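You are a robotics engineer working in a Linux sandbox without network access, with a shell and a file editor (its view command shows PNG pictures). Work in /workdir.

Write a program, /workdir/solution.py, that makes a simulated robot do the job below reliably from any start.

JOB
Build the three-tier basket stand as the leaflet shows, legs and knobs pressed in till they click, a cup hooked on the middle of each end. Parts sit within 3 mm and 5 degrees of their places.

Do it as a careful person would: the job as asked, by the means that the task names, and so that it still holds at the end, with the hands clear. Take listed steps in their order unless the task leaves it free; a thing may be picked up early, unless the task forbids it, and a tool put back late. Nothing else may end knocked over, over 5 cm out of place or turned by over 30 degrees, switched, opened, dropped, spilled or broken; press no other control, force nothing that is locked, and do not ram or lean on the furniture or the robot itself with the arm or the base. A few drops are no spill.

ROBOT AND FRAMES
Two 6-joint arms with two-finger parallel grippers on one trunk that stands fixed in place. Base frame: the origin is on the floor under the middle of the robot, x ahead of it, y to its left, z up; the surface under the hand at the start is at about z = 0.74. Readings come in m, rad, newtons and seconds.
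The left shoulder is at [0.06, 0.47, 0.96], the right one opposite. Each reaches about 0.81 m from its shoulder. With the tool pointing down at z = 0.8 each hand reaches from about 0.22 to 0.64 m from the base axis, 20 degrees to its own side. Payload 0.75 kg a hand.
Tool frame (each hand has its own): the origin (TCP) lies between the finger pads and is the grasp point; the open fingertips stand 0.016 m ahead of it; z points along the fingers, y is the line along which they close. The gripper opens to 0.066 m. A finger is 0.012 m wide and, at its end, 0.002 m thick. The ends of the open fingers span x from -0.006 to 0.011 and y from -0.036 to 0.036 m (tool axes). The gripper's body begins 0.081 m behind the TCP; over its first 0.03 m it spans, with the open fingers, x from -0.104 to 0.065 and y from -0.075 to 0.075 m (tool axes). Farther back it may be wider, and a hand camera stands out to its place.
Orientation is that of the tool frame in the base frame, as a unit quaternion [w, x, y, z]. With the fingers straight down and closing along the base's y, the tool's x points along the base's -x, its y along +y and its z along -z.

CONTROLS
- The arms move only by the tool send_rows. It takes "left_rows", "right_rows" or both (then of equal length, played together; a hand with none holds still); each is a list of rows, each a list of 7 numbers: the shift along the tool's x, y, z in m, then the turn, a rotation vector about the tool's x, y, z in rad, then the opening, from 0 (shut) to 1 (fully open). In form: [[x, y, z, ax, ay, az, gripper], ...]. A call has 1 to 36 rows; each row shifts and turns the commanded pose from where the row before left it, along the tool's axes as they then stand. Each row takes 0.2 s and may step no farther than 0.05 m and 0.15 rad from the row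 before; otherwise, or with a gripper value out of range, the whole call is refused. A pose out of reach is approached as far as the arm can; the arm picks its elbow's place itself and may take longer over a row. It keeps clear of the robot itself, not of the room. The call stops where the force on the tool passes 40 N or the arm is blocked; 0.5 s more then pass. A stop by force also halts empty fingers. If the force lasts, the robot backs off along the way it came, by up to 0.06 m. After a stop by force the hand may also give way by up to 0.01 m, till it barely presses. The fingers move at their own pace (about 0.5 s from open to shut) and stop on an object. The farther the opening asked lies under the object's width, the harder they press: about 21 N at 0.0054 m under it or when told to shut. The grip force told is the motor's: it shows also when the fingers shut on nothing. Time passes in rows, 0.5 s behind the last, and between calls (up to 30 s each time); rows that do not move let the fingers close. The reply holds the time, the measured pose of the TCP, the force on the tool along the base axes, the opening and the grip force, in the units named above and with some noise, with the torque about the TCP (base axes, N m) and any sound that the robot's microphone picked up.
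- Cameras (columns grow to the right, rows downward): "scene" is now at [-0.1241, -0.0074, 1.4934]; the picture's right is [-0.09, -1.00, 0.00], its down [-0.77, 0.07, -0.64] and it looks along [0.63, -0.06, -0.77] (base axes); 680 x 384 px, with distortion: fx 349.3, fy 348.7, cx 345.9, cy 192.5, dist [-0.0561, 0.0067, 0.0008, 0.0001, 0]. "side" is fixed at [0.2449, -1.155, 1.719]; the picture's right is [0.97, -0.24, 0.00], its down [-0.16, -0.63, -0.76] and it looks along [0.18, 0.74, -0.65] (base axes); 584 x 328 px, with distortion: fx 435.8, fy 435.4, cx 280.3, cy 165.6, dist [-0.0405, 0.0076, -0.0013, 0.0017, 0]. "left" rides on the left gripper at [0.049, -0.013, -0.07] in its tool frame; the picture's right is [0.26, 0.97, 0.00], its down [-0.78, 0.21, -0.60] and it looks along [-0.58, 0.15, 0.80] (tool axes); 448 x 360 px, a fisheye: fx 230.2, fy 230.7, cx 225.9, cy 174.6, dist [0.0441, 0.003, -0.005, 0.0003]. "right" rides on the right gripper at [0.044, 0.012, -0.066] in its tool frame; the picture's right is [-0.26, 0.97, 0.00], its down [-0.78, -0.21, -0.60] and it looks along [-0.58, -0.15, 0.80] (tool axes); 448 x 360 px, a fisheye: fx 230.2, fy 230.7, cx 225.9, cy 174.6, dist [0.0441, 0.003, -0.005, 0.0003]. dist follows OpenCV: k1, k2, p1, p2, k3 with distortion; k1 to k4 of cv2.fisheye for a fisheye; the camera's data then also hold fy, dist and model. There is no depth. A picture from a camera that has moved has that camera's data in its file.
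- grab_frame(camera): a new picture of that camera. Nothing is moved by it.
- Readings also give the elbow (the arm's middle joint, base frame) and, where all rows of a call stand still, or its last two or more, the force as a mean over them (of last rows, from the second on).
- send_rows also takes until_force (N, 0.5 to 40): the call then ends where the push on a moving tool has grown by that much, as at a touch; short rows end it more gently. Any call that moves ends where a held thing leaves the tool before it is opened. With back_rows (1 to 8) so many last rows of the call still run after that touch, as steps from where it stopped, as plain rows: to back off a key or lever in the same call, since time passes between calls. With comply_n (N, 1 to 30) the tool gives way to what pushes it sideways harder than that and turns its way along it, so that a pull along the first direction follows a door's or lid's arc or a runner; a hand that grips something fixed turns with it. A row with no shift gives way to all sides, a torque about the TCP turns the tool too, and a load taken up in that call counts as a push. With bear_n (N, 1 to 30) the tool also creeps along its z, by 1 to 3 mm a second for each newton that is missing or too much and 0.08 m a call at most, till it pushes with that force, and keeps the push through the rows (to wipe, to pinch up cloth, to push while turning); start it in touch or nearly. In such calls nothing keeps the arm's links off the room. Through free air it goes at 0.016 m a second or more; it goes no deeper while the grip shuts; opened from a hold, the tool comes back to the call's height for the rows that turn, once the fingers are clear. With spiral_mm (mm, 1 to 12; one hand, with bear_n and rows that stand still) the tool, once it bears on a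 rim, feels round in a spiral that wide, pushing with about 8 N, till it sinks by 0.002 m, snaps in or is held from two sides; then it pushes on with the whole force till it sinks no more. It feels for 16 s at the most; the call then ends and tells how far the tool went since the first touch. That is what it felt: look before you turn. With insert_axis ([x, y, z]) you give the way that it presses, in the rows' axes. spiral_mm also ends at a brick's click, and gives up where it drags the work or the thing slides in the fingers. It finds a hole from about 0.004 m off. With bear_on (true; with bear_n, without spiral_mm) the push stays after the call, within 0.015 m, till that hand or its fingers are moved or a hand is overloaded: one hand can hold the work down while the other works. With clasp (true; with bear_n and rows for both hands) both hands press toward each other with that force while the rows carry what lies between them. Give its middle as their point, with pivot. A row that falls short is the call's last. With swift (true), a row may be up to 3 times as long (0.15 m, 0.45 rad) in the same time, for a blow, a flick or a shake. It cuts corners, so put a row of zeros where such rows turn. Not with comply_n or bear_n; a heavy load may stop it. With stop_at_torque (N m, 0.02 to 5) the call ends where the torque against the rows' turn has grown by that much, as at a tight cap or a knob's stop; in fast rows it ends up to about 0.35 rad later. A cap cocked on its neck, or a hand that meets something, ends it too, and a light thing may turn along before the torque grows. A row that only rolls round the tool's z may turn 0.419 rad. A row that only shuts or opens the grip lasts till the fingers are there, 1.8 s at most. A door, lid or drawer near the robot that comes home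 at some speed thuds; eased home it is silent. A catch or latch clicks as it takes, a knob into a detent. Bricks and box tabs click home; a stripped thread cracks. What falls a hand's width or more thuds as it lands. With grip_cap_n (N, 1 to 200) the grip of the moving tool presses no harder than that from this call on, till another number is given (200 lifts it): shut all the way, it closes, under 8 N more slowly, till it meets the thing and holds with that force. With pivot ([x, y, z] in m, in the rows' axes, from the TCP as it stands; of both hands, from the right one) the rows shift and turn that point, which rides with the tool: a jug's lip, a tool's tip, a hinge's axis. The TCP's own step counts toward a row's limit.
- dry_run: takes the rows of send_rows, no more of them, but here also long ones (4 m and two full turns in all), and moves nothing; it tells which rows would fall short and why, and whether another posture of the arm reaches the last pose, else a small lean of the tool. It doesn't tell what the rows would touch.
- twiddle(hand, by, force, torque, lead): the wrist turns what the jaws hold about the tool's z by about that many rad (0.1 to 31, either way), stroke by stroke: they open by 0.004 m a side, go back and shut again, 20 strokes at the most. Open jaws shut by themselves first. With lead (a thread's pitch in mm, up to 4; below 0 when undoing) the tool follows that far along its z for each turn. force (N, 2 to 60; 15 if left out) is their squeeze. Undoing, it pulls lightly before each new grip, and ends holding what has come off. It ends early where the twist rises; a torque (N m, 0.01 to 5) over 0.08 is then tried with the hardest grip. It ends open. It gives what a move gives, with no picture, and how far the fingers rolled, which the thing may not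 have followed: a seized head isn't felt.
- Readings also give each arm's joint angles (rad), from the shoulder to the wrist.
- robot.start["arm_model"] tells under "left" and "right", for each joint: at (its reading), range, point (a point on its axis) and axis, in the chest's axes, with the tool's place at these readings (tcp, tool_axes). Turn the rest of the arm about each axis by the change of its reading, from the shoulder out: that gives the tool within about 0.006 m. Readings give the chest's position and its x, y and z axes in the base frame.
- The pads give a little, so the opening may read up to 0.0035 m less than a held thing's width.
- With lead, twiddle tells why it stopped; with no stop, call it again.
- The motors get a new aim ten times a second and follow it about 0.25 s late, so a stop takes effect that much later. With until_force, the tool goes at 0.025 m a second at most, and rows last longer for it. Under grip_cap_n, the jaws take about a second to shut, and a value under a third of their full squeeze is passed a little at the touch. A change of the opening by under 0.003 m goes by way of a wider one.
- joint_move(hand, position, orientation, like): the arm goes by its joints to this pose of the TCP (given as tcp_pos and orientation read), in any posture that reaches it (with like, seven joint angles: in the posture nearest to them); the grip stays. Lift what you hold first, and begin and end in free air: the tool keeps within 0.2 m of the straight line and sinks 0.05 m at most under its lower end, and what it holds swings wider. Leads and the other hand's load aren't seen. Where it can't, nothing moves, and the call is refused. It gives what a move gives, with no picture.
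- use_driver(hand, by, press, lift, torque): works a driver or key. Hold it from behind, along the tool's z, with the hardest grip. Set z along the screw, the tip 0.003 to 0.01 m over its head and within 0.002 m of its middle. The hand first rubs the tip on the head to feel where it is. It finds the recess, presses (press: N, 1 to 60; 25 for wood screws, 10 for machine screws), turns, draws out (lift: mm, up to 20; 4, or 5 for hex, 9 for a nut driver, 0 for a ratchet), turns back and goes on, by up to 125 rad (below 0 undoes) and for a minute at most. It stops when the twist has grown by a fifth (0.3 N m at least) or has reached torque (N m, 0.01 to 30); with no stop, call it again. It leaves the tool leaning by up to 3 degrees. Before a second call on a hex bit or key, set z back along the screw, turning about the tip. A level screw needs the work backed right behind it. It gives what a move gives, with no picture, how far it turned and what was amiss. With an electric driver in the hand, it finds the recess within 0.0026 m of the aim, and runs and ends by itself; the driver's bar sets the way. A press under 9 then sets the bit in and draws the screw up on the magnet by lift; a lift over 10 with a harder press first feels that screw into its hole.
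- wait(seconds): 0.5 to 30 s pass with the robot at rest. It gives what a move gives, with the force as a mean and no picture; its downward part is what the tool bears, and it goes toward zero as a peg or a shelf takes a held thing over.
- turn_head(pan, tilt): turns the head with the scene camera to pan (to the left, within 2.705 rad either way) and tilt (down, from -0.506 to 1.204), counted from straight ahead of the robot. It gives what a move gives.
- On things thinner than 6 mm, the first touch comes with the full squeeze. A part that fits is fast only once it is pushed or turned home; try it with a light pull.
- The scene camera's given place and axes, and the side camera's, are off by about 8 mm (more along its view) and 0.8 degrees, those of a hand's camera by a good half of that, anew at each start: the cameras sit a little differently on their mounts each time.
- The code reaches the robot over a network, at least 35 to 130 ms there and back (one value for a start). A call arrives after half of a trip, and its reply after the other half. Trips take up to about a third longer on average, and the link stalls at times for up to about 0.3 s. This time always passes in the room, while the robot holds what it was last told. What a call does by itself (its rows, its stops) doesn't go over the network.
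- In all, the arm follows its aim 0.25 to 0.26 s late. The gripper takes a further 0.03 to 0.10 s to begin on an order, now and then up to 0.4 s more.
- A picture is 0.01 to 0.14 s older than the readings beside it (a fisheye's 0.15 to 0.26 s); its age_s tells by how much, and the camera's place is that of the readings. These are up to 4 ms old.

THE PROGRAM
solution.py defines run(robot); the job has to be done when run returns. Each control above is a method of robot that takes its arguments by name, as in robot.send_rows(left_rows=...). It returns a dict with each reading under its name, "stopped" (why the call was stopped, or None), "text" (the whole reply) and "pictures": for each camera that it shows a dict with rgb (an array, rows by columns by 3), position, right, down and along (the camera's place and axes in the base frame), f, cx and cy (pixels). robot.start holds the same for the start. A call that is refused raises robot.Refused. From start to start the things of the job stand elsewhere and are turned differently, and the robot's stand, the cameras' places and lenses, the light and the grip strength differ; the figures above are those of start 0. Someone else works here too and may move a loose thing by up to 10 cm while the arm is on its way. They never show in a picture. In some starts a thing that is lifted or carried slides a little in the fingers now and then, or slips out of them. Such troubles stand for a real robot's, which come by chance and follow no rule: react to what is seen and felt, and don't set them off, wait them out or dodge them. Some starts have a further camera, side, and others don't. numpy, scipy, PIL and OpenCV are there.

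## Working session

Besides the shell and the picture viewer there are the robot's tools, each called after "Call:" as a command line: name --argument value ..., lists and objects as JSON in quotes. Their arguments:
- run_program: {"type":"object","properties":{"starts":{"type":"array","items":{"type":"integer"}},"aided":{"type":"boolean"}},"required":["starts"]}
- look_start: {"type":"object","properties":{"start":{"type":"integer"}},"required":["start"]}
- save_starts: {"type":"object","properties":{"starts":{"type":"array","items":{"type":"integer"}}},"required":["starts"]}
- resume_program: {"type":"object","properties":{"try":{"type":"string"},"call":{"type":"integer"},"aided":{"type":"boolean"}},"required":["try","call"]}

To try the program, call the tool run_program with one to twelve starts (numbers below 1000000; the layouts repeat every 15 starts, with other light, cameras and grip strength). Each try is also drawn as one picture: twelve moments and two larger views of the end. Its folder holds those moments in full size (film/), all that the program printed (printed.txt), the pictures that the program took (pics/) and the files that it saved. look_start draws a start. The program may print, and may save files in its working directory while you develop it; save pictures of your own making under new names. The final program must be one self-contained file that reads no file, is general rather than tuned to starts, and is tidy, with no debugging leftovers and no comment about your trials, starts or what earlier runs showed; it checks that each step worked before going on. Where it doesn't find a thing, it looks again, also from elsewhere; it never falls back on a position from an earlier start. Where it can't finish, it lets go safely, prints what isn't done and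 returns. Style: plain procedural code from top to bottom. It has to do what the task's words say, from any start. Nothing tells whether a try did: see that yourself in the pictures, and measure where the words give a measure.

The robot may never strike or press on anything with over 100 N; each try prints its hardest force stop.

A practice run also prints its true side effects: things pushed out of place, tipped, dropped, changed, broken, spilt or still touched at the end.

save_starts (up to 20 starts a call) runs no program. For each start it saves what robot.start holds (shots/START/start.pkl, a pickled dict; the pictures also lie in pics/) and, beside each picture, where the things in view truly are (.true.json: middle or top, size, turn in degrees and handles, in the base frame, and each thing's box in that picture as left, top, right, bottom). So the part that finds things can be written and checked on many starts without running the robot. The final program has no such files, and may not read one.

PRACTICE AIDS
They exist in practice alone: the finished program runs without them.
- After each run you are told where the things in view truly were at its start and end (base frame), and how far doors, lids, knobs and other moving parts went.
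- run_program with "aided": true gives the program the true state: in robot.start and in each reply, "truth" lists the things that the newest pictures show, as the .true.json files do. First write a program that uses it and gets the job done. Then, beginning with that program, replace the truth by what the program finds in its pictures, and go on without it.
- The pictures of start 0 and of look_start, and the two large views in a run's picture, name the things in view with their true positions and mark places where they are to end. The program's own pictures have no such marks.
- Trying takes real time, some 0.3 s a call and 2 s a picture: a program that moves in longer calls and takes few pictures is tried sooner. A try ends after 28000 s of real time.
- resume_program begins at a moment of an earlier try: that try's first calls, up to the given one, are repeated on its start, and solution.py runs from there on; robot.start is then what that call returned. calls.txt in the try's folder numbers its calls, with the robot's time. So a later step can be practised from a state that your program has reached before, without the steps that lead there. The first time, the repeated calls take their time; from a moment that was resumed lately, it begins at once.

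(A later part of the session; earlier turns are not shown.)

```bash
cd /workdir && cat src/g_look.py; cat devhooks.py full.py build.py
```

```text
# ---------------------------------------------------------------- looking

def view_pose(arm, point, azimuth, tilt, distance, roll=0.0):
    """The tool's pose at which its camera sees a point just clear of the fingers."""
    R = pointing(azimuth, tilt, roll)
    return frame(R, point - R @ (arm.mount[:3, 3] + distance * np.array([-0.24, 0, 0.97])))


def views(arm, point, distances=(0.19, 0.24, 0.3), tilts=(0.15, 0.35, 0.55, 0.75)):
    """Free poses from which to look at a point, the easiest first."""
    room, found = surroundings(arm), []
    for turn, tilt, distance in itertools.product((0, -0.5, 0.5, -1, 1), tilts, distances):
        M = view_pose(arm, point, heading(point - arm.shoulder) + turn, tilt, distance)
        cost = strain(arm, M) + 6 * distance + 0.5 * tilt + 0.2 * abs(turn)
        if cost < np.inf and clearance(M, arm.opening, room, load_of(arm)) > 0.025:
            found.append((cost, M))
    return [M for _, M in sorted(found, key=lambda f: f[0])]


LEAFLET_LEAN = 0.47


def map_at(height):
    return np.dstack([MAP, np.full(MAP.shape[:2], height)])


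def disc(width):
    size = int(width / MAP_STEP) | 1
    return cv2.getStructuringElement(cv2.MORPH_ELLIPSE, (size, size))


def spot_basket(picture, colour, height):
    """The rough pose of a basket on the table, from its colour; or None."""
    P = app(inv(eye(picture)), map_at(height + RIM / 2))
    share = paint(picture, colour) / (picture["rgb"].max(2) + np.float32(10))
    mask = (pixels(share, project(picture, P)) > 0.28) & in_picture(picture, P, 0)
    mask = cv2.morphologyEx(cv2.morphologyEx(mask.astype(np.uint8), cv2.MORPH_CLOSE, disc(0.014)), cv2.MORPH_OPEN, disc(0.03))
    count, labels, stats, _ = cv2.connectedComponentsWithStats(mask)
    for k in 1 + np.argsort(-stats[1:, cv2.CC_STAT_AREA]):
        centre, size, angle = cv2.minAreaRect(MAP[labels == k].astype(np.float32))
        if 0.17 < max(size) < 0.27 and 0.11 < min(size) < 0.21:
            return frame(rot_z(np.radians(angle + 90 * (size[1] > size[0]))), [*centre, height])
    return None


def overhead(pictures, height, things):
    """Each picture laid on a level plane, and where it sees that plane."""
    P = map_at(height).reshape(-1, 3)
    for picture in pictures:
        seen = np.linalg.norm(P - eye(picture)[:3, 3], axis=1) < 0.45
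        seen[seen] = in_sight(picture, P[seen], things)
        rgb = pixels(picture["rgb"], project(picture, app(inv(eye(picture)), P)))
        yield rgb.reshape(MAP.shape[:2] + (3,)).astype(np.float32), seen.reshape(MAP.shape[:2])


def warmth(rgb):
    return (rgb[..., 0] - rgb[..., 2]) / (rgb.max(2) + 10)


def filled(points):
    """The part of the map within the convex hull of some points."""
    planes = ConvexHull(points).equations
    return (MAP @ planes[:, :2].T + planes[:, 2]).max(2) < 0


def opened(mask, width):
    return cv2.morphologyEx(mask.astype(np.uint8), cv2.MORPH_OPEN, disc(width))


def chart_table(pictures):
    """Finds the table, the mat on it, and the leaflet that leans behind the mat."""
    pink = baskets["pink"].pose
    bench.top = pink[2, 3]
    layers = [np.ma.array(warmth(rgb), mask=~seen) for rgb, seen in overhead(pictures, bench.top - 0.004, baskets.values())]
    tone = np.ma.median(np.ma.stack(layers), 0)
    bench.table = filled(MAP[opened((tone > 0.34).filled(False), 0.04) > 0])
    plain = (abs(tone) < 0.22).filled(False) & bench.table
    covered = np.any([filled(app(b.pose, box_corners(*BOUNDS["basket"]) * 1.08)[:, :2]) for b in baskets.values()], 0)
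    labels = cv2.connectedComponents(opened(plain | covered, 0.05))[1]
    mat = (labels == labels[map_cell(pink[:3, 3])]) & plain
    bench.mat = filled(cv2.boxPoints(cv2.minAreaRect(MAP[mat].astype(np.float32))))
    sheet = MAP[opened(plain & ~bench.mat, 0.018) > 0]
    sheet = sheet[(sheet[:, 0] > pink[0, 3] + 0.1) & (abs(sheet[:, 1] - pink[1, 3]) < 0.35)]
    if len(sheet) > 300:
        lines = [(a, d) for a in np.arange(-0.5, 0.5, 0.02) for d in np.percentile(sheet @ rot_z(a)[:2, 0], 1) + np.arange(-3, 8) * 0.003]

        def merit(line):
            depth = sheet @ rot_z(line[0])[:2, 0] - line[1]
            return (abs(depth - 0.005) < 0.005).sum() - (abs(depth + 0.005) < 0.005).sum()

        angle, distance = max(lines, key=merit)
        depth, along = (sheet @ rot_z(angle)[:2, :2] - [distance, 0]).T
        left, right = np.percentile(along[abs(depth - 0.012) < 0.012], [0.5, 99.5])
        P = lattice([0.012, left, 0], [0.17, right, 0.265], 0.012)
        under = P[:, 0] - 0.012 - P[:, 2] * np.tan(LEAFLET_LEAN)
        P = P[(under > -0.006) & ((under < 0.008) | (np.minimum(P[:, 1] - left, right - P[:, 1]) < 0.001))]
        scenery.append(balls(app(frame(rot_z(angle)) @ frame(p=[distance, 0, bench.top - MAT_THICKNESS]), P), 0.012))


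def whiteness(rgb):
    usual = cv2.medianBlur(np.maximum(rgb.min(2), 0.68 * rgb.max(2)).astype(np.uint8), 21)
    return (rgb.min(2) / (usual + 8.0) - 1.05) / 0.35


def blueness(rgb):
    return ((rgb[..., 2] - rgb[..., :2].max(2)) / (rgb.max(2) + 10) - 0.12) / 0.1


def brownness(rgb):
    return cv2.morphologyEx(warmth(rgb), cv2.MORPH_TOPHAT, disc(0.04)) / 0.3


def likely_spots(pictures, look, height, size, things):
    """Places on the table at which most pictures show that look at that height, the likeliest first."""
    total, count = 0, 0.7
    for rgb, seen in overhead(pictures, bench.top + height, things):
        total, count = total + np.clip(look(rgb), 0, 1) * seen, count + seen
    share = (total / count).astype(np.float32) ** 2
    votes = cv2.GaussianBlur(share, (0, 0), size / 4 / MAP_STEP) - cv2.GaussianBlur(share, (0, 0), size / MAP_STEP)
    peaks = (votes == cv2.dilate(votes, disc(size + 0.01))) & (votes > 0.015) & bench.table
    return MAP[peaks][np.argsort(-votes[peaks])]


def nearest_views(pictures, point, things, count=6):
    def distance(picture):
        return np.linalg.norm(eye(picture)[:3, 3] - point)

    around = point + box_corners([-0.008] * 3, [0.008] * 3)
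    return [p for p in sorted(pictures, key=distance) if distance(p) < 0.48 and in_sight(p, around, things).sum() > 4][:count]


def middle(kind, pose):
    return app(pose, np.mean(BOUNDS[kind], 0))


def resting(kind, R, xy, height):
    """The pose of a part that is turned by R and rests on a level surface, its middle over xy."""
    lowest = (SHAPES[kind].samples[:, 0] @ R[2]).min()
    return frame(R, [*(xy - (R @ np.mean(BOUNDS[kind], 0))[:2]), height - lowest])


HALF_TURNS = {"cup": frame(rot_z(np.pi)), "leg": frame(rot_y(np.pi), LEG_LENGTH * EZ), "knob": frame(rot_y(np.pi), 0.04 * EZ)}


def seek(pictures, kind, pose, things, reach=0.007):
    """The agreement and the pose of a part that stands upright about there."""
    poses = [pose] + [moved(pose, step) for step in lattice([-reach, -reach, 0], [reach, reach, 0], 0.0015)]
    pose = refine(pictures, kind, poses[agreement(pictures, kind, poses, things).argmax()], things, [0.003] * 3 + [1e-5] * 3)
    return agreement(pictures, kind, [pose], things)[0], pose


def seek_turned(pictures, kind, poses, things):
    """The agreement and the pose of a part, from the rough poses that it may have."""
    tried = [refine(pictures[:3], kind, pose, things, [0.012, 0.012, 0.005, 0.1, 0.1, 0.3], reaches=(9, 6, 4)) for pose in poses]
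    best = sorted(tried, key=lambda pose: -agreement(pictures[:3], kind, [pose], things)[0])[:2]
    best += [pose @ HALF_TURNS[kind] for pose in best]
    best = [refine(pictures, kind, pose, things, [0.006] * 3 + [0.1] * 3, reaches=(5, 3, 3, 2)) for pose in best]
    return max(((agreement(pictures, kind, [pose], things)[0], pose) for pose in best), key=lambda found: found[0])


def find_basket(colour, height):
    """Looks round with the head for a basket that stands at that height."""
    for arm in arms.values():
        park(arm)
    for pan in (0, 0.45, -0.45):
        note(robot.turn_head(pan=pan, tilt=0.88))
        note(robot.wait(seconds=0.5))
        pose = spot_basket(grab("scene"), colour, height)
        if pose is not None:
            return pose
    raise GiveUp("the %s basket isn't to be seen" % colour)


def tour(arm, centre):
    """Poses from which a hand's camera sees its half of the table."""
    poses = []
    for x, y, tilt in ((-0.14, 0.44, -0.2), (0.08, 0.44, 0.25), (0.08, 0.22, 0.3), (-0.14, 0.22, -0.1), (-0.15, 0.02, 0.1)):
        point = centre + [x, -arm.side * y, 0]
        choices = [view_pose(arm, point, heading(point - arm.shoulder), tilt + more, 0.3) for more in (0, 0.15, 0.3, 0.45)]
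        poses += [M for M in choices if strain(arm, M) < 0.6][:1]
    return poses


def varied_views(arm, point, count, chance):
    """Poses that see a point from all kinds of sides."""
    poses = []
    for _ in range(3000):
        M = view_pose(arm, point, heading(point - arm.shoulder) + chance.uniform(-0.9, 0.9), chance.uniform(-0.2, 0.8),
                      chance.uniform(0.19, 0.3), chance.uniform(-1, 1) * (1.3 if len(poses) % 2 else 0.3))
        lowest = min(M[2, 3] - 0.015, app(M, HAND_CORNERS)[:, 2].min())
        if strain(arm, M) < 1.2 and lowest > TABLE_HEIGHT + 0.14 and app(M, HAND_CORNERS)[:, 0].max() < baskets["pink"].pose[0, 3] + 0.12:
            poses.append(M)
        if len(poses) == count:
            break
    return poses


def trusted(sighting):
    """Whether enough of a basket was matched to rule out a slip along its grid."""
    return sighting is not None and sighting.count[0] >= 30 and (sighting.count[1] > 0 or sighting.count[2] >= 4)


def measure_arms():
    """Both hands look over the table; their pictures give the arms' errors and the baskets' places."""
    pictures, chance = [], np.random.default_rng(0)
    centre = baskets["pink"].pose[:3, 3]
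    for arm in arms.values():
        own = min((baskets["yellow"], baskets["green"]), key=lambda b: np.linalg.norm(b.pose[:3, 3] - arm.shoulder))
        taken = []
        for M in varied_views(arm, own.pose[:3, 3], 2, chance) + tour(arm, centre) + varied_views(arm, centre, 7, chance):
            if reach(arm, M):
                taken.append(snap(arm))
        park(arm)
        if not taken or not find_mount(arm, taken):
            raise GiveUp("the %s camera doesn't show its fingers" % arm.name)
        pictures += taken
    for _ in range(2):
        sightings = [see_basket(p, b.colour, b.pose) for p in pictures for b in baskets.values()
                     if np.linalg.norm(eye(p)[:3, 3] - b.pose[:3, 3]) < 0.42]
        sightings = [s for s in sightings if trusted(s)]
        if any(sum(s.picture["hand"] == name for s in sightings) < 4 for name in arms):
            raise GiveUp("the hands' cameras don't see the baskets")
        calibrate(sightings)
    return pictures


# ---------------------------------------------------------------- finding the parts

LYING = rot_y(np.pi / 2)
SURE = 0.42


def known(*without):
    left_out = list(without) + [arm.held for arm in arms.values()]
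    return [p for p in parts if p.pose is not None and not any(p is x for x in left_out)]


def occupied(kind, pose):
    """Whether a part at that pose would lie in another."""
    own, room = placed(BALLS[kind], pose), np.vstack([placed(BALLS[p.kind], p.pose) for p in known() if p.kind != "holder"])
    depth = own[:, None, 3] + room[:, 3] - np.linalg.norm(own[:, None, :3] - room[:, :3], axis=2)
    return depth.max() > (0.003 if kind == "cup" else 0.007)


def standing_at(pictures, kind, xy):
    things = known()
    heights = {float(h) for h in ground(xy + lattice([-0.03, -0.03, 0], [0.03, 0.03, 0], 0.03)[:, :2])}
    pictures = nearest_views(pictures, middle(kind, resting(kind, np.eye(3), xy, ground(xy))), things)
    if kind == "cup":
        return [seek_turned(pictures, kind, [resting(kind, rot_z(a), xy, ground(xy)) for a in np.arange(10) * np.pi / 5], things)]
    return [seek(pictures, kind, resting(kind, np.eye(3), xy, h), things) for h in heights]


SEARCHES = [("leg", standing_at, whiteness, 0.083, 0.012, 24), ("cup", standing_at, blueness, 0.02, 0.045, 4),
            ("knob", standing_at, whiteness, 0.024, 0.018, 14)]


def find_parts(pictures):
    """Seeks the parts whose places aren't known. True if none is missing."""
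    for kind, test, look, height, size, count in SEARCHES:
        missing = [p for p in parts if p.kind == kind and p.pose is None]
        if missing:
            spots = likely_spots(pictures, look, height, size, [p for p in known() if p.kind in ("basket", "cup")])
            found = [f for xy in spots[:count] for f in test(pictures, kind, xy)]
            for score, pose in sorted(found, key=lambda f: -f[0]):
                if missing and score > SURE and not occupied(kind, pose):
                    missing.pop().pose = pose
    return all(p.pose is not None for p in parts)


def find_holders(pictures):
    for xy in likely_spots(pictures, brownness, 0.01, 0.024, baskets.values())[:20]:
        legs = [p.pose for p in known() if p.kind == "leg" and np.linalg.norm(p.pose[:2, 3] - xy) < 0.012]
        score, pose = (1, legs[0]) if legs else max(standing_at(pictures, "holder", xy), key=lambda f: f[0])
        if score > SURE and all(apart(p.pose, pose) > 0.02 for p in parts if p.kind == "holder"):
            new_part("holder", frame(p=[*pose[:2, 3], bench.top]))


def look_at(arm, point, count, **choice):
    """Pictures of a point from up to so many different places."""
    poses = []
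    for M in views(arm, point, **choice):
        if len(poses) < count and all(apart(M, earlier) > 0.07 for earlier in poses) and reach(arm, M):
            poses.append(M)
            yield snap(arm)


def search(near, pictures=()):
    """Looks for the missing parts, first about a place and then all over the table."""
    pictures = list(pictures)
    centre = baskets["pink"].pose[:3, 3]
    arm = min(arms.values(), key=lambda a: np.linalg.norm(a.shoulder - near))
    rounds = [[(arm, np.r_[near[:2], bench.top], 3)]]
    rounds += [[(a, centre + [x, -a.side * y, 0], 1) for x in (-0.17, 0.0, 0.15) for y in (0.5, 0.33, 0.16)] + [(a, centre - 0.15 * EX, 2)]
               for a in (arm, other(arm))]
    for looks in rounds:
        for arm, point, count in looks:
            park(other(arm))
            if arm.held is None:
                set_grip(arm, FULL_OPENING)
            pictures += look_at(arm, point, count, distances=(0.24, 0.3, 0.36))
        if find_parts(pictures):
            return
    raise GiveUp("a %s isn't to be found" % next(p.name for p in parts if p.pose is None))


def survey():
    for colour in ("pink", "yellow", "green"):
        baskets[colour] = new_part("basket", find_basket(colour, bench.top), colour)
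    baskets["pink"].fitted = True
    pictures = measure_arms()
    chart_table(pictures)
    for kind in ["leg"] * 8 + ["knob"] * 4 + ["cup"] * 2:
        new_part(kind, None)
    complete = find_parts(pictures)
    find_holders(pictures)
    if not complete:
        search(baskets["pink"].pose[:3, 3] - 0.15 * EX, pictures)


def levelled(sighting):
    """The level pose that best fits a sighting of a basket."""
    seen = eye(sighting.picture) @ sighting.pose
    noise = 2 * sighting.cov + np.diag([0.0003] * 3 + [0.003] * 3) ** 2
    scale = np.linalg.cholesky(np.linalg.inv(noise)).T
    x = fit(lambda x: scale @ gap(inv(seen) @ level(seen) @ shift(x)), np.zeros(6), [0.01] * 3 + [1e-6] * 2 + [0.1], rounds=2, soft=100)[0]
    return level(seen) @ shift(x)


def sight(arm, basket, guess, point=None):
    """A sighting of a basket by a hand's camera, or None."""
    for picture in look_at(arm, middle("basket", guess) if point is None else point, 3):
        sighting = see_basket(picture, basket.colour, guess)
        if trusted(sighting):
            return sighting
    return None


def locate_basket(arm, basket, point=None):
    """Measures where a basket stands; the whole stand goes along with a basket of it."""
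    for _ in range(2):
        sighting = sight(arm, basket, basket.pose, point)
        pose = find_basket(basket.colour, basket.pose[2, 3]) if sighting is None else levelled(sighting)
        if pose[:3, 0] @ basket.pose[:3, 0] < 0:
            pose = pose @ frame(rot_z(np.pi))
        change = pose @ inv(basket.pose)
        for part in [p for p in parts if p.fitted] if basket.fitted else [basket]:
            part.pose = change @ part.pose
        if sighting is not None:
            return sighting
        point = None
    raise Setback("the %s can't be made out" % basket.name)
# ---- dev hooks
import pickle, time, sys, os
np.set_printoptions(linewidth=200, suppress=True, precision=1)
DEV = SimpleNamespace(calls=0, pics=[], truth=None, t=0)
class Tap:
    def __init__(s, r): s.r = r; s.start = r.start; s.Refused = r.Refused
    def __getattr__(s, n):
        f = getattr(s.r, n)
        def g(**k):
            DEV.calls += 1; r = f(**k)
            if r.get('truth'): DEV.truth = r['truth']
            if 't' in r: DEV.t = r['t']
            DEV.reply = r
            return r
        return g
_snap = snap
def snap(arm):
    p = _snap(arm); p['call'] = DEV.calls; p['truth'] = DEV.truth; DEV.pics.append(p); return p
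STATE = ['arms', 'baskets', 'parts', 'scenery', 'bench']
def checkpoint(name):
    g = globals(); pickle.dump({k: g[k] for k in STATE if k in g}, open(f'ck_{name}.pkl', 'wb')); print('CHECKPOINT', name, 'call', DEV.calls, 't', DEV.t, 'cpu %.0f'%time.process_time())
def restore(r, path):
    global robot
    robot = r; g = globals()
    for k, v in pickle.load(open(path, 'rb')).items():
        if isinstance(v, dict): g[k].clear(); g[k].update(v)
        elif isinstance(v, list): g[k][:] = v
        else: g[k].__dict__.update(v.__dict__)
def dump():
    for p in DEV.pics: p.pop('tensor',None); p.pop('grain',None)
    pickle.dump(DEV.pics, open('pics.pkl', 'wb')); pickle.dump(DEV.log, open('log.pkl', 'wb'))
def truth(name, near=None):
    c = [t for t in DEV.truth if name in t['name']]
    return c if near is None else min(c, key=lambda t: np.linalg.norm(np.subtract(t['centre'][:len(near)], near)))
def mm(v): return np.round(np.asarray(v) * 1000, 1)
def resume(r,path):
    r=Tap(r); DEV.truth=r.start.get('truth'); restore(r,'/workdir/runs/'+path); note(r.start); return r
def rectify(pic,origin,e1,e2,w,h,step=0.0002):
    x,y=np.meshgrid(np.arange(-w,w+1e-9,step),np.arange(h,-h-1e-9,-step))
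    P=np.asarray(origin)+x[...,None]*e1+y[...,None]*e2
    im=np.ascontiguousarray(pixels(pic['rgb'],project(pic,app(inv(eye(pic)),P))))
    for k in range(-int(h*100),int(h*100)+1):
        v=int(round((h-k*0.01)/step)); cv2.line(im,(0,v),(8,v),(255,255,0),1); cv2.putText(im,'%.0f'%(np.dot(origin,e2)*1000+k*10),(9,v+4),0,0.35,(255,255,0),1)
    for k in range(-int(w*100),int(w*100)+1):
        u=int(round((w+k*0.01)/step)); cv2.line(im,(u,0),(u,8),(255,255,0),1)
    return im
def side_view(pic,c,w,h,step=0.0002):
    d=unit((np.asarray(c)-eye(pic)[:3,3])*[1,1,0]); return rectify(pic,c,np.cross(d,EZ),EZ,w,h,step)
def save_row(name,ims):
    H=max(i.shape[0] for i in ims); cv2.imwrite(name,np.hstack([np.pad(i,((0,H-i.shape[0]),(0,3),(0,0))) for i in ims])[...,::-1])
def tpose(t,off=(0,0.002,0)):
    return frame(rot_z(np.radians(t['yaw'])),np.array([*t['centre'][:2],t['foot_top_z'][0]])+off)
def hear():
    h=list(heard); heard.clear(); return h
def tell(t): return '%s %s yaw %.0f tilt %d z %s'%(t['name'][:6],t['centre'],t['yaw'],t['tilt'],t['foot_top_z'])
def draw(p,kind,pose,things=(),size=80,zoom=4,also=None):
    M=inv(eye(p))@pose; c=project(p,app(M,np.mean(BOUNDS[kind],0)))
    im=cv2.resize(cv2.getRectSubPix(p['rgb'],(size,size),tuple(map(float,c))),None,fx=zoom,fy=zoom,interpolation=cv2.INTER_CUBIC)
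    for X,col in ((also,(0,255,255)),(pose,(255,0,0))):
        if X is None: continue
        P,D,con=outline(p,kind,X,things)
        for uv in (project(p,app(inv(eye(p))@X,P))-c+size/2)*zoom-0.5: cv2.circle(im,tuple(np.round(uv*16).astype(int)),14,col,-1,cv2.LINE_AA,4)
    return im
DEV.log=[]
def log(what,*a):
    import copy
    if what in('relocate','load'):
        part,pics,pose,score=a[:4]; old=a[4] if len(a)>4 else part.pose; arm=arms[pics[0]['hand']]; A=true_pose(arm)[:3,:3] if what=='load' else np.eye(3)
        d=np.r_[A.T@(pose-old)[:3,3],A.T@gap(pose@inv(old))[3:]]; txt='%s %.2f %s'%(part.kind,score,mm(d))
        DEV.log.append(dict(what=what,kind=part.kind,pic=pics[0],pose=pose,old=old,score=score,call=DEV.calls))
    elif what=='grip': txt='%.1f'%(a[0].opening*1000)
    elif what=='plan':
        part,p=a; txt='%s at %s '%(part.name,mm(part.pose[:3,3]))+('NONE' if p is None else '%s cost %.2f tilt %.1f'%(p.arm.name,p.cost,np.pi-lean(p.grasp.pose)))
    elif what in('enter','press'):
        arm,place=a; txt='%s F%s %s'%(mm(app(true_pose(arm),arm.in_hand[:3,3])-place[:3,3]),arm.force,heard)
    elif what=='done':
        arm,part=a; snap(arm); txt=tell(truth(part.kind,part.pose[:3,3])) if DEV.truth else ''
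    elif what=='held': txt='%s %s'%(mm(gap(inv(a[0])@a[1])),a[2].count)
    elif what=='ease': txt='%s %s %.2f'%(a[0].kind,mm(a[0].pose[:3,3]),a[1])
    else: txt=' '.join(map(str,a))
    print('[%d] %s %s'%(DEV.calls,what,txt))
def loadpic(path):
    import json
    d=json.load(open(path[:-4]+'.json')); p=dict(d); p['rgb']=cv2.imread(path)[...,::-1].copy(); h=path[:-4].split('_')[-1]; p['file']=path
    if h in arms: p.update(hand=h,q=ik(arms[h],camera_frame(p)@inv(arms[h].stated_mount)))
    return p
_print=print
DEV.lines=[]
def print(*a,**k):
    t=' '.join(map(str,a)); DEV.lines.append(t); __name__=='lib' or open('dev.txt','a').write(t+'\n')
    if not t.startswith('[') and not t.startswith('CHECK') or __name__=='lib': _print(t[:200])
def run(r):
    try: test(r)
    except (GiveUp,Setback) as e: print('FAILED',repr(e),'call',DEV.calls)
    finally: dump()
def test(r):
    r=Tap(r); DEV.truth=r.start.get('truth'); begin(r)
    pink=lambda: baskets['pink']
    steps=[('survey',survey),('clear',clear_the_way),('legs1',lambda:fill_corners('leg',baskets['pink'])),('yellow',lambda:add_basket(baskets['yellow'],baskets['pink'])),
      ('legs2',lambda:fill_corners('leg',baskets['yellow'])),('green',lambda:add_basket(baskets['green'],baskets['yellow'])),
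      ('knobs',lambda:fill_corners('knob',baskets['green'])),('cups',lambda:add_cups(baskets['green'])),('end',lambda:[park(a) for a in arms.values()])]
    for name,f in steps:
        f(); checkpoint(name)
import sys,glob
parts=[open(f).read().rstrip('\n')+'\n' for f in sorted(glob.glob('/workdir/src/*.py'))]
dev=open('/workdir/devhooks.py').read()
open('/workdir/lib.py','w').write('\n\n'.join(parts+[dev]))
if len(sys.argv)>1: parts+=[dev,open(sys.argv[1]).read()]
open('/workdir/solution.py','w').write('\n\n'.join(parts))
```

```bash
cd /workdir && ls runs/025_start2 && cat runs/025_start2/dev.txt | cut -c1-170 && echo ---- && cat runs/025_start0/dev.txt | cut -c1-170; tail -12 runs/025_start0/calls.txt | cut -c1-200
```

```text
calls.txt
ck_clear.pkl
ck_legs1.pkl
ck_survey.pkl
ck_yellow.pkl
dev.txt
film
film.png
log.pkl
pics
pics.pkl
printed.txt
solution.py
CHECKPOINT survey call 71 t 109.7 cpu 32
[71] ease knob [ 311.6 -227.8  741.6] 0.40
[71] ease knob [ 612.9 -241.9  749.7] 1.02
[71] ease knob [488.4  46.9 750.5] 0.43
[71] ease knob [ 396.6 -161.8  750.1] 0.71
[71] ease cup [529.1 362.4 743.2] 0.02
[71] ease cup [ 375.5 -258.   750.3] 0.77
CHECKPOINT clear call 71 t 109.7 cpu 33
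[71] plan leg at [ 573.2 -254.   751.9] right cost 0.36 tilt 0.4
[74] relocate leg 0.79 [-0.1  1.3 -0.1 -0.  -0.   0. ]
[81] grip 14.4
[83] load leg 0.67 [ 0.7 -0.7 -0.1  5.   0.1 -1.5]
[87] load leg 0.66 [ 0.9 -0.5 -0.   0.5 18.2  0.2]
[91] enter [ 0.5 -0.4  2.3] F[-0.5 -0.5  1.8] []
[92] press [ 0.3 -0.4  2.2] F[0.4 0.3 3. ] []
[93] press [-0.1 -1.   1.1] F[3.1 0.9 9.2] ['snap']
[97] done push-i [0.56, -0.201, 0.815] yaw -9 tilt 0 z [0.772, 0.858]
[97] plan leg at [572.4  38.1 752.2] right cost 1.66 tilt 0.8
[99] relocate leg 0.67 [ 0.4 -0.4  0.1  0.   0.  -0. ]
[105] grip 13.2
[107] load leg 0.61 [ -0.8   0.4   0.4 -15.1 -28.6  16.4]
[111] load leg 0.58 [ -0.5   0.    0.1 -13.1 -24.5  14.1]
[116] enter [ 2.1  1.1 10.4] F[-5.1 -5.1  7.3] []
Again, since the leg missed its hole.
[121] load leg 0.57 [ 1.1 -0.4 -1.6 -8.  -3.8  9.3]
[126] enter [ 0.9 -0.6  2.9] F[0.9 1.8 1.6] []
[127] press [-0.5 -0.9  2. ] F[2.8 2.2 5. ] ['snap']
[128] press [-0.9 -0.6  2. ] F[3.  2.  9.9] ['snap']
[132] done push-i [0.556, -0.023, 0.815] yaw -119 tilt 0 z [0.772, 0.858]
[132] plan leg at [ 573.2 -301.3  751.8] right cost 0.47 tilt 0.2
[134] relocate leg 0.74 [-0.   0.1  0.3  0.   0.   0. ]
[143] grip 14.4
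[145] load leg 0.67 [-0.3 -0.2  0.2  1.4 -4.8 -0.1]
[149] load leg 0.75 [ 0.1 -0.3  0.2  2.1  8.2  0. ]
[154] enter [ 1.5  0.9 10.6] F[-2.3 -2.2 12.6] []
Again, since the leg missed its hole.
[159] load leg 0.73 [ 1.1 -0.2 -0.3  2.9 21.2  0. ]
[164] enter [ 5.   3.5 11.8] F[-1.4 -0.8 12.3] []
Again, since the leg missed its hole.
[169] load leg 0.73 [ 2.5 -0.3 -1.   4.3 47.5 -0.1]
[171] enter [1.7 0.8 3.3] F[0.3 0.2 1.9] []
[172] press [1.7 0.8 3.1] F[0.8 0.  3.2] []
[173] press [ 0.5 -0.   2. ] F[-0.9 -0.6  8.1] ['snap']
[177] done push-i [0.425, -0.206, 0.815] yaw -124 tilt 0 z [0.772, 0.858]
[177] plan leg at [571.   85.1 752.9] left cost 1.49 tilt 0.4
[181] relocate leg 0.67 [ 1.5  0.3 -0.2 -0.   0.   0. ]
[188] grip 14.4
[190] load leg 0.63 [ -0.7  -0.    0.3  -3.6 -11.1   1.5]
[194] load leg 0.68 [-0.1  0.1  0.4 -5.2 -2.8  2.2]
[199] enter [ 2.6 -4.7 14.6] F[-2.9  4.4  8.1] []
Again, since the leg missed its hole.
[204] load leg 0.64 [-0.3  0.2  0.5 -5.5 -9.7  2.3]
[208] enter [ 2.3 -2.4 13.3] F[-0.4  1.3  7.5] []
Again, since the leg missed its hole.
[213] load leg 0.65 [ 1.   0.2 -0.2 -7.4 20.6  3.3]
[218] enter [ 3.1 -3.5 12.2] F[-3.2  4.6  8.9] []
Again, since the leg missed its hole.
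[223] load leg 0.65 [  2.6   0.5  -1.1 -12.8  57.3   5.8]
[228] enter [ 1.7 -2.3  5.5] F[ 1.1 -0.8  1.5] []
[229] press [ 1.5 -2.3  3.7] F[ 2.2 -2.6  2.9] []
[230] press [ 0.8 -0.8  2.7] F[-0.1  0.9 11.9] ['snap']
[234] done push-i [0.43, -0.022, 0.815] yaw -64 tilt 0 z [0.772, 0.858]
CHECKPOINT legs1 call 234 t 365.5 cpu 42
[234] plan yellow basket at [379.8 118.2 749.4] right cost 0.64 tilt 0.4
[246] grip 1.9
[257] held [ 1.1 -0.2 -1.4 10.5 -6.1 -6.2] [77, 1, 15]
[264] held [ 0.6 -0.3  1.6 -7.7 -3.9  3.3] [92, 0, 14]
[268] held [ 1.   0.1 -1.2  4.6 -5.2  4.2] [100, 0, 14]
CHECKPOINT yellow call 268 t 427.1 cpu 45
[268] plan leg at [ 574.  -395.4  752. ] right cost 0.23 tilt 0.5
[272] relocate leg 0.74 [-0.6 -0.9 -0.4  0.  -0.  -0. ]
[278] grip 14.4
[280] load leg 0.65 [-0.4 -0.2  0.8 -1.  10.   0.8]
[284] load leg 0.51 [ 0.1 -0.6  0.5  5.7 -2.5 -3. ]
[289] enter [ 6.1  2.3 14.2] F[-1.  -0.2  8. ] []
Again, since the leg missed its hole.
[294] load leg 0.55 [-0.1 -0.5  1.   2.7 13.5 -2. ]
[296] enter [ 2.2 -1.1  4.5] F[0.9 0.7 1.1] []
[297] press [ 0.7 -1.9  3.2] F[-0.6  0.4  2.2] ['snap']
[298] press [ 0.7 -2.1  3.1] F[2.1 2.4 7.2] ['snap']
[302] done push-i [0.546, -0.209, 0.91] yaw -123 tilt 0 z [0.867, 0.953]
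[302] plan leg at [570.6 131.8 753.3] left cost 1.19 tilt 0.8
[305] relocate leg 0.70 [-0.8 -1.9 -1.   0.  -0.   0. ]
[311] grip 14.4
[313] load leg 0.56 [ -0.3   1.5   1.3 -18.3   7.6  18.8]
[317] load leg 0.58 [ -0.1   1.2   0.8 -13.4  25.8  14.1]
[321] enter [ 4.9 -0.2 12.3] F[ 1.9 -1.5  6.4] []
Again, since the leg missed its hole.
[326] load leg 0.58 [ -0.    1.2   0.6 -12.5  30.3  13.4]
[330] enter [ 4.8 -2.3 13.7] F[ 3.  -1.   5.7] []
Again, since the leg missed its hole.
[335] load leg 0.57 [  0.3   1.    0.4 -11.3  32.2  12. ]
[340] enter [ 5.7 -0.6 12.5] F[-5.   4.2  7.3] []
Again, since the leg missed its hole.
FAILED GiveUp("the yellow basket isn't to be seen") call 357
----
CHECKPOINT survey call 71 t 107.3 cpu 30
[71] ease knob [595.3 -99.3 747.4] inf
[74] relocate knob 0.55 [-0.2  0.5  0.1  0.  -0.   0. ]
FAILED Setback('something is in the way of the right hand') call 78
67 101.2 s send_rows
68 101.2 s grab_frame
69 104.1 s send_rows
70 104.2 s grab_frame
71 107.3 s send_rows
72 135.1 s send_rows
73 139.4 s send_rows
74 139.4 s grab_frame
75 140.7 s send_rows
76 141.7 s send_rows
77 142.8 s send_rows
78 144.8 s send_rows
```

```bash
cd /workdir; cat off.py
```

```text
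import lib,pickle,glob,json
from lib import *
del print
def folder(n): return sorted(glob.glob(f'/workdir/runs/02[234]_start{n}'))[0]
def load(n):
    f=folder(n); restore(None,f+'/ck_cal.pkl'); return pickle.load(open(f+'/pics.pkl','rb'))
def alltruth(pics):
    T={}
    for p in pics:
        for t in p['truth'] or []: T[(t['name'],tuple(t['centre']))]=t
    return list(T.values())
def grid(name,ims,cols):
    H=max(i.shape[0] for i in ims);W=max(i.shape[1] for i in ims)
    ims=[np.pad(i,((0,H-i.shape[0]),(0,W-i.shape[1]),(0,0))) for i in ims]
    while len(ims)%cols: ims.append(ims[0]*0)
    cv2.imwrite(name,np.vstack([np.hstack(ims[i:i+cols]) for i in range(0,len(ims),cols)])[...,::-1])
def best_views(pics,kind,pose,things,count=6):
    c=app(pose,np.mean(BOUNDS[kind],0))
    return sorted([p for p in pics if in_sight(p,c[None],things)[0]],key=lambda p:np.linalg.norm(eye(p)[:3,3]-c))[:count]
def aligned_truth(pics):
    T=alltruth(pics); a=np.array([b.pose[:2,3] for c,b in baskets.items() if c!='pink']); b=np.array([[t for t in T if c in t['name']][0]['centre'][:2] for c in baskets if c!='pink'])
    W=frame(rot_z(heading(a[1]-a[0])-heading(b[1]-b[0]))); W[:2,3]=a.mean(0)-app(W,np.r_[b.mean(0),0])[:2]; W[2,3]=baskets['pink'].pose[2,3]-0.749
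    out=[]
    for t in T:
        k=[k for k in SHAPES if k in t['name']]
        if k: out.append((k[0],app(W,t['centre']),t))
    return out
```

```bash
cd /workdir && cat runs/025_start1/dev.txt | cut -c1-150 | head -150; sed -n 190,232p runs/025_start2/calls.txt | tr '\n' ';'
```

```text
CHECKPOINT survey call 71 t 112.5 cpu 34
[71] ease knob [301.9 129.7 740.5] 0.31
[71] ease knob [294.1 -64.9 739.6] 0.34
[71] ease knob [ 350.2 -105.   749.2] 1.24
[74] relocate knob 0.73 [ 0.4  0.3  0.3 -0.  -0.   0. ]
[80] grip 18.4
[82] load knob 0.64 [  0.2   1.1   0.   -0.8 -38.5  -0.1]
[88] ease knob [ 378.5 -141.7  748.7] 0.58
[88] ease cup [548.7 291.8 745.3] 0.06
[88] ease cup [ 558.3 -581.6  738.7] 0.05
CHECKPOINT clear call 88 t 169.7 cpu 40
[88] plan leg at [ 566.9 -301.8  750.2] right cost 0.51 tilt 0.2
[91] relocate leg 0.75 [-0.2 -0.2  0.4  0.  -0.  -0. ]
[97] grip 14.6
[99] load leg 0.73 [ 0.5  1.2 -0.2 -2.4 -5.8  1. ]
[103] load leg 0.73 [ 0.8  1.2 -0.5 -1.8 -3.6  0.9]
[107] enter [ 0.5 -0.7  2.7] F[-0.4 -0.4  4.1] []
[108] press [ 0.1 -1.7  1.8] F[1.7 1.4 4.4] ['snap']
[109] press [ 0.3 -1.9  1.6] F[3.  2.7 9.8] ['snap']
[113] done push-i [0.562, -0.202, 0.815] yaw -110 tilt 0 z [0.772, 0.858]
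[113] plan leg at [565.8  37.  750.2] right cost 1.55 tilt 0.8
[115] relocate leg 0.70 [0.  0.8 1.  0.  0.  0. ]
[123] grip 12.6
[125] load leg 0.61 [ 1.2  0.2 -3.5  2.1 46.6 -1.5]
[129] load leg 0.62 [ 1.2  0.1 -3.2  1.9 44.4 -1.6]
[134] enter [0.5 0.4 2.3] F[-1.  -0.4  2.3] []
[135] press [-0.9  0.1  1. ] F[-0.2 -1.3  2.8] ['snap']
[136] press [-0.7 -0.1  0.9] F[5.8 5.  8.1] ['snap']
[140] done push-i [0.559, -0.022, 0.815] yaw -120 tilt 0 z [0.772, 0.858]
[140] plan leg at [ 566.6 -254.5  750.3] right cost 0.32 tilt 0.3
[142] relocate leg 0.77 [-0.  -0.4 -0.   0.  -0.   0. ]
[149] grip 14.6
[151] load leg 0.72 [ -0.6   1.3  -0.1  -8.2 -12.    3. ]
[155] load leg 0.75 [ -0.3   1.2  -0.3  -5.  -12.1   2.2]
[160] enter [ 6.2  3.4 12.4] F[-3.  -0.8 12.8] []
Again, since the leg missed its hole.
[165] load leg 0.69 [ 1.4  1.3 -1.1 -5.  18.8  2.2]
[169] enter [1.1 0.9 1.7] F[-0.1 -1.1  2.7] []
[170] press [0.8 0.5 1.5] F[-0.7 -1.1  2.5] []
[171] press [ 0.3 -0.   0.6] F[-0.1  0.1  7.7] ['snap']
[175] done push-i [0.439, -0.202, 0.815] yaw -111 tilt 0 z [0.772, 0.858]
[175] plan leg at [564.4  84.2 751.1] left cost 1.34 tilt 0.3
[179] relocate leg 0.76 [ 0.3 -0.2  0.2 -0.  -0.  -0. ]
[189] grip 15.0
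[191] load leg 0.59 [ -0.6  -0.3   0.4  13.4 -10.6  -4.5]
[195] load leg 0.69 [-0.  -0.1  0.3 14.7  7.3 -4.9]
[198] enter [ 2.2 -3.2 10.5] F[ 0.6  0.3 10.5] []
Again, since the leg missed its hole.
[203] load leg 0.69 [ 2.6  0.6 -1.5 -8.9 38.1  2.6]
[208] enter [ 0.8 -0.4  6. ] F[ 0.8 -1.3  1.4] []
[209] press [-1.2  1.2  2.6] F[ 2.7 -3.   1.5] []
[210] press [-2.5  3.2  1.4] F[-1.5  2.3  8.4] ['snap']
[214] done push-i [0.435, -0.015, 0.815] yaw -81 tilt 0 z [0.772, 0.858]
CHECKPOINT legs1 call 214 t 345.3 cpu 47
[214] plan yellow basket at [409.5 146.7 747.8] right cost 1.14 tilt 0.4
[228] grip 2.0
[239] held [ 0.6 -0.3 -2.2 11.1  0.3  1.4] [110, 0, 15]
[246] held [-0.7 -0.3  0.7 -3.2  1.2 -1.8] [111, 1, 17]
[250] held [-0.7 -0.7 -1.8  1.6 -0.4 -1.7] [108, 1, 19]
CHECKPOINT yellow call 250 t 407.8 cpu 49
[250] plan leg at [ 567.4 -396.2  749.9] right cost 0.23 tilt 0.5
[254] relocate leg 0.76 [-0.   0.1 -0.2  0.   0.  -0. ]
[262] grip 14.6
[264] load leg 0.69 [  0.8   1.4  -0.2 -12.7  20.9   7.7]
[268] load leg 0.67 [  0.9   1.2  -0.  -11.3  27.5   6.6]
[273] enter [ 0.5 -0.5  4.6] F[ 1.1 -0.2  1.5] []
[274] press [-0.1 -1.4  3.3] F[ 2.  -0.2  3.9] []
[275] press [-0.8 -2.2  2.2] F[2.9 1.8 7.5] ['snap']
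[279] done push-i [0.553, -0.198, 0.91] yaw -120 tilt 0 z [0.867, 0.953]
[279] plan leg at [563.7 178.  751.8] left cost 0.73 tilt 0.7
[282] relocate leg 0.58 [ 0.8 -0.3 -0.8 -0.   0.  -0. ]
[289] grip 14.6
[291] load leg 0.56 [ -0.2  -0.3  -0.5  14.1  -9.  -11.9]
[295] load leg 0.57 [ -0.1  -0.2  -0.4  13.  -11.2 -10.5]
[300] enter [ 3.9 -0.4 12. ] F[ 3.5 -2.3  7.3] []
Again, since the leg missed its hole.
[305] load leg 0.57 [ 0.2 -0.2 -0.7 12.2 -0.5 -9.9]
[310] enter [1.6 1.2 4.6] F[ 1.  -0.6  3.5] []
[311] press [1.5 1.1 3.5] F[ 4.1 -4.7  7.7] ['snap']
[312] press [1.3 1.8 3.3] F[ 2.5 -3.7 10.7] ['snap']
[316] done push-i [0.558, -0.016, 0.91] yaw -50 tilt 0 z [0.867, 0.953]
[316] plan leg at [ 567.  -349.   750.2] right cost 0.24 tilt 0.4
[319] relocate leg 0.69 [ 0.2  0.6 -0.  -0.  -0.  -0. ]
[328] grip 14.6
[330] load leg 0.53 [-0.   0.4  1.1  0.9 15.6 -0.1]
[334] load leg 0.71 [ 0.8  0.4 -0.1 12.1  5.8 -4.7]
[339] enter [ 1.2 -0.2  4.1] F[0.5 0.5 1.9] []
[340] press [-0.1 -2.   3.1] F[1.4 0.9 1.1] ['snap']
[341] press [-0.4 -2.6  2.8] F[0.3 0.1 9.6] ['snap']
[345] done push-i [0.432, -0.197, 0.91] yaw -41 tilt 0 z [0.867, 0.953]
[345] plan leg at [563.7 131.2 751.7] left cost 0.14 tilt 0.5
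[348] relocate leg 0.69 [ 0.6 -0.6 -0.5  0.  -0.  -0. ]
[354] grip 14.6
[356] load leg 0.63 [ 0.1  0.7 -0.4 -3.2 -1.4  1.6]
[360] load leg 0.63 [ 0.6  0.7 -0.8 -2.7  2.2  1.4]
[363] enter [ 3.7 -4.9 12.1] F[-0.4  0.   9.7] []
Again, since the leg missed its hole.
[368] load leg 0.63 [ 2.9  0.6 -2.7 -4.7 57.1  2.3]
[371] enter [ 1.6 -2.2  4.8] F[ 1.1 -1.9  2.3] []
[372] press [ 0.9 -1.4  3.6] F[ 0.4 -1.9  2.4] []
[373] press [-0.2 -0.6  1.9] F[-0.5 -0.3  8. ] ['snap']
[377] done push-i [0.435, -0.013, 0.91] yaw -110 tilt 0 z [0.867, 0.953]
CHECKPOINT legs2 call 377 t 590.8 cpu 55
[377] plan green basket at [ 394.  -332.5  747.8] right cost 0.37 tilt 0.0
[388] grip 2.0
[395] held [ -1.5   1.1  -2.4  -8.6 -11.8  -0.8] [82, 0, 10]
[402] held [-0.2 -0.3  0.4  8.   1.   3. ] [84, 0, 7]
[406] held [ 0.  -0.6 -0.2  1.5 -4.4  1.1] [106, 0, 10]
CHECKPOINT green call 406 t 643.2 cpu 58
[406] plan knob at [301.9 129.7 740.5] left cost 1.80 tilt 0.8
[410] relocate knob 0.48 [ 2.   0.9  0.1 -0.  -0.  -0. ]
[418] grip 18.0
[420] load knob 0.52 [-0.6  0.6  0.  -1.9 -2.1  1.5]
[424] load knob 0.51 [ -2.5   1.3   3.8  -3.5 -19.    2.4]
[429] enter [ 4.1 -1.7 12.8] F[ 3.7 -1.9  6.9] []
Again, since the knob missed its hole.
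[434] load knob 0.55 [ -3.    1.3   4.4  -3.  -30.3   2. ]
[438] enter [0.4 0.4 1.8] F[ 3.4 -3.7  2.6] ['snap']
[439] press [-0.   1.8  1.5] F[-0.3  0.5  4.7] ['snap']
[440] press [-0.2  4.4  1.6] F[ 1.  -0.3  8.3] ['snap']
[444] done corner [0.558, -0.016, 0.978] yaw -96 tilt 0 z [0.963, 0.993]
[444] plan knob at [ 539.  -446.2  747.8] right cost 0.55 tilt 0.3
[448] relocate knob 0.66 [ 2.   1.1  0.  -0.   0.   0. ]
[455] grip 18.4
[457] load knob 0.51 [ -2.4   0.6   0.9  -0.4 -41.6   0.2]
[461] load knob 0.46 [-0.8  0.8  0.1 -2.1 12.   0.6]
[466] enter [ 1.2 -0.9  3.9] F[-0.3  0.8  2.4] []
[467] press [ 0.  -1.3  1.4] F[ 1.  -0.3  2.1] []
[468] press [-0.  -1.6  0.3] F[-1.   0.8  5.6] ['snap']
[472] done corner [0.552, -0.196, 0.978] yaw 95 tilt 0 z [0.963, 0.993]
[472] plan knob at [294.1 -64.9 739.6] right cost 1.00 tilt 0.3
[474] relocate knob 0.70 [-0.3  0.   0.2 -0.  -0.   0. ]
[481] grip 18.0
[483] load knob 0.43 [ -1.4   0.5   1.5   0.6 -23.8  -0.5]
[487] load knob 0.52 [ -0.4   1.1  -0.1  -4.2 -13.7   1.1]
[492] enter [-1.6 -0.1  4.2] F[5.2 5.8 2.5] []
[493] press [-1.9 -1.8  1.1] F[2.1 2.6 3.2] ['snap']
[494] press [-2.3 -1.9  0.7] F[ 3.6  5.8 10.6] ['snap']
[498] done corner [0.437, -0.012, 0.978] yaw 108 tilt 0 z [0.963, 0.993]
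[498] plan knob at [ 378.5 -141.7  748.7] right cost 1.28 tilt 0.7
[500] relocate knob 0.61 [-0.8  0.7  0.4 -0.  -0.  -0. ]
[509] grip 18.4
[511] load knob 0.20 [ -0.6   0.7   1.   -1.9 -23.8   1.2]
[515] load knob 0.42 [-2.4  0.4  1.9 -2.9 -7.   2.3]
[520] enter [-1.1  0.9  4.5] F[ 0.4 -0.3  1.2] []
[521] press [-5.1  1.1  0.1] F[ 2.1 -0.1  2. ] ['snap']
[522] press [-8.7  1.9 -0. ] F[ 2.8  0.5 12.7] ['snap']
[526] done corner [0.43, -0.192, 0.978] yaw 5 tilt 0 z [0.963, 0.993]
CHECKPOINT knobs call 526 t 827.0 cpu 65
[526] plan cup at [548.7 291.8 745.3] left cost 2.82 tilt 0.6
190 304.3 s grab_frame;191 307.3 s send_rows;192 307.3 s grab_frame;193 309.7 s send_rows;194 309.7 s grab_frame;195 310.9 s send_rows;196 311.9 s send_rows;197 312.8 s send_rows;198 313.8 s send_rows;199 316.6 s send_rows;200 318.9 s send_rows;201 321.2 s send_rows;202 321.2 s grab_frame;203 323.6 s send_rows;204 323.6 s grab_frame;205 324.8 s send_rows;206 325.8 s send_rows;207 326.8 s send_rows;208 329.0 s send_rows;209 331.3 s send_rows;210 333.5 s send_rows;211 333.6 s grab_frame;212 335.9 s send_rows;213 336.0 s grab_frame;214 337.2 s send_rows;215 338.2 s send_rows;216 339.1 s send_rows;217 340.1 s send_rows;218 342.7 s send_rows;219 345.0 s send_rows;220 347.2 s send_rows;221 347.3 s grab_frame;222 349.6 s send_rows;223 349.6 s grab_frame;224 350.8 s send_rows;225 351.8 s send_rows;226 352.8 s send_rows;227 353.9 s send_rows;228 356.7 s send_rows;229 357.6 s send_rows;230 359.6 s send_rows;231 362.0 s send_rows;232 363.3 s send_rows;
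```

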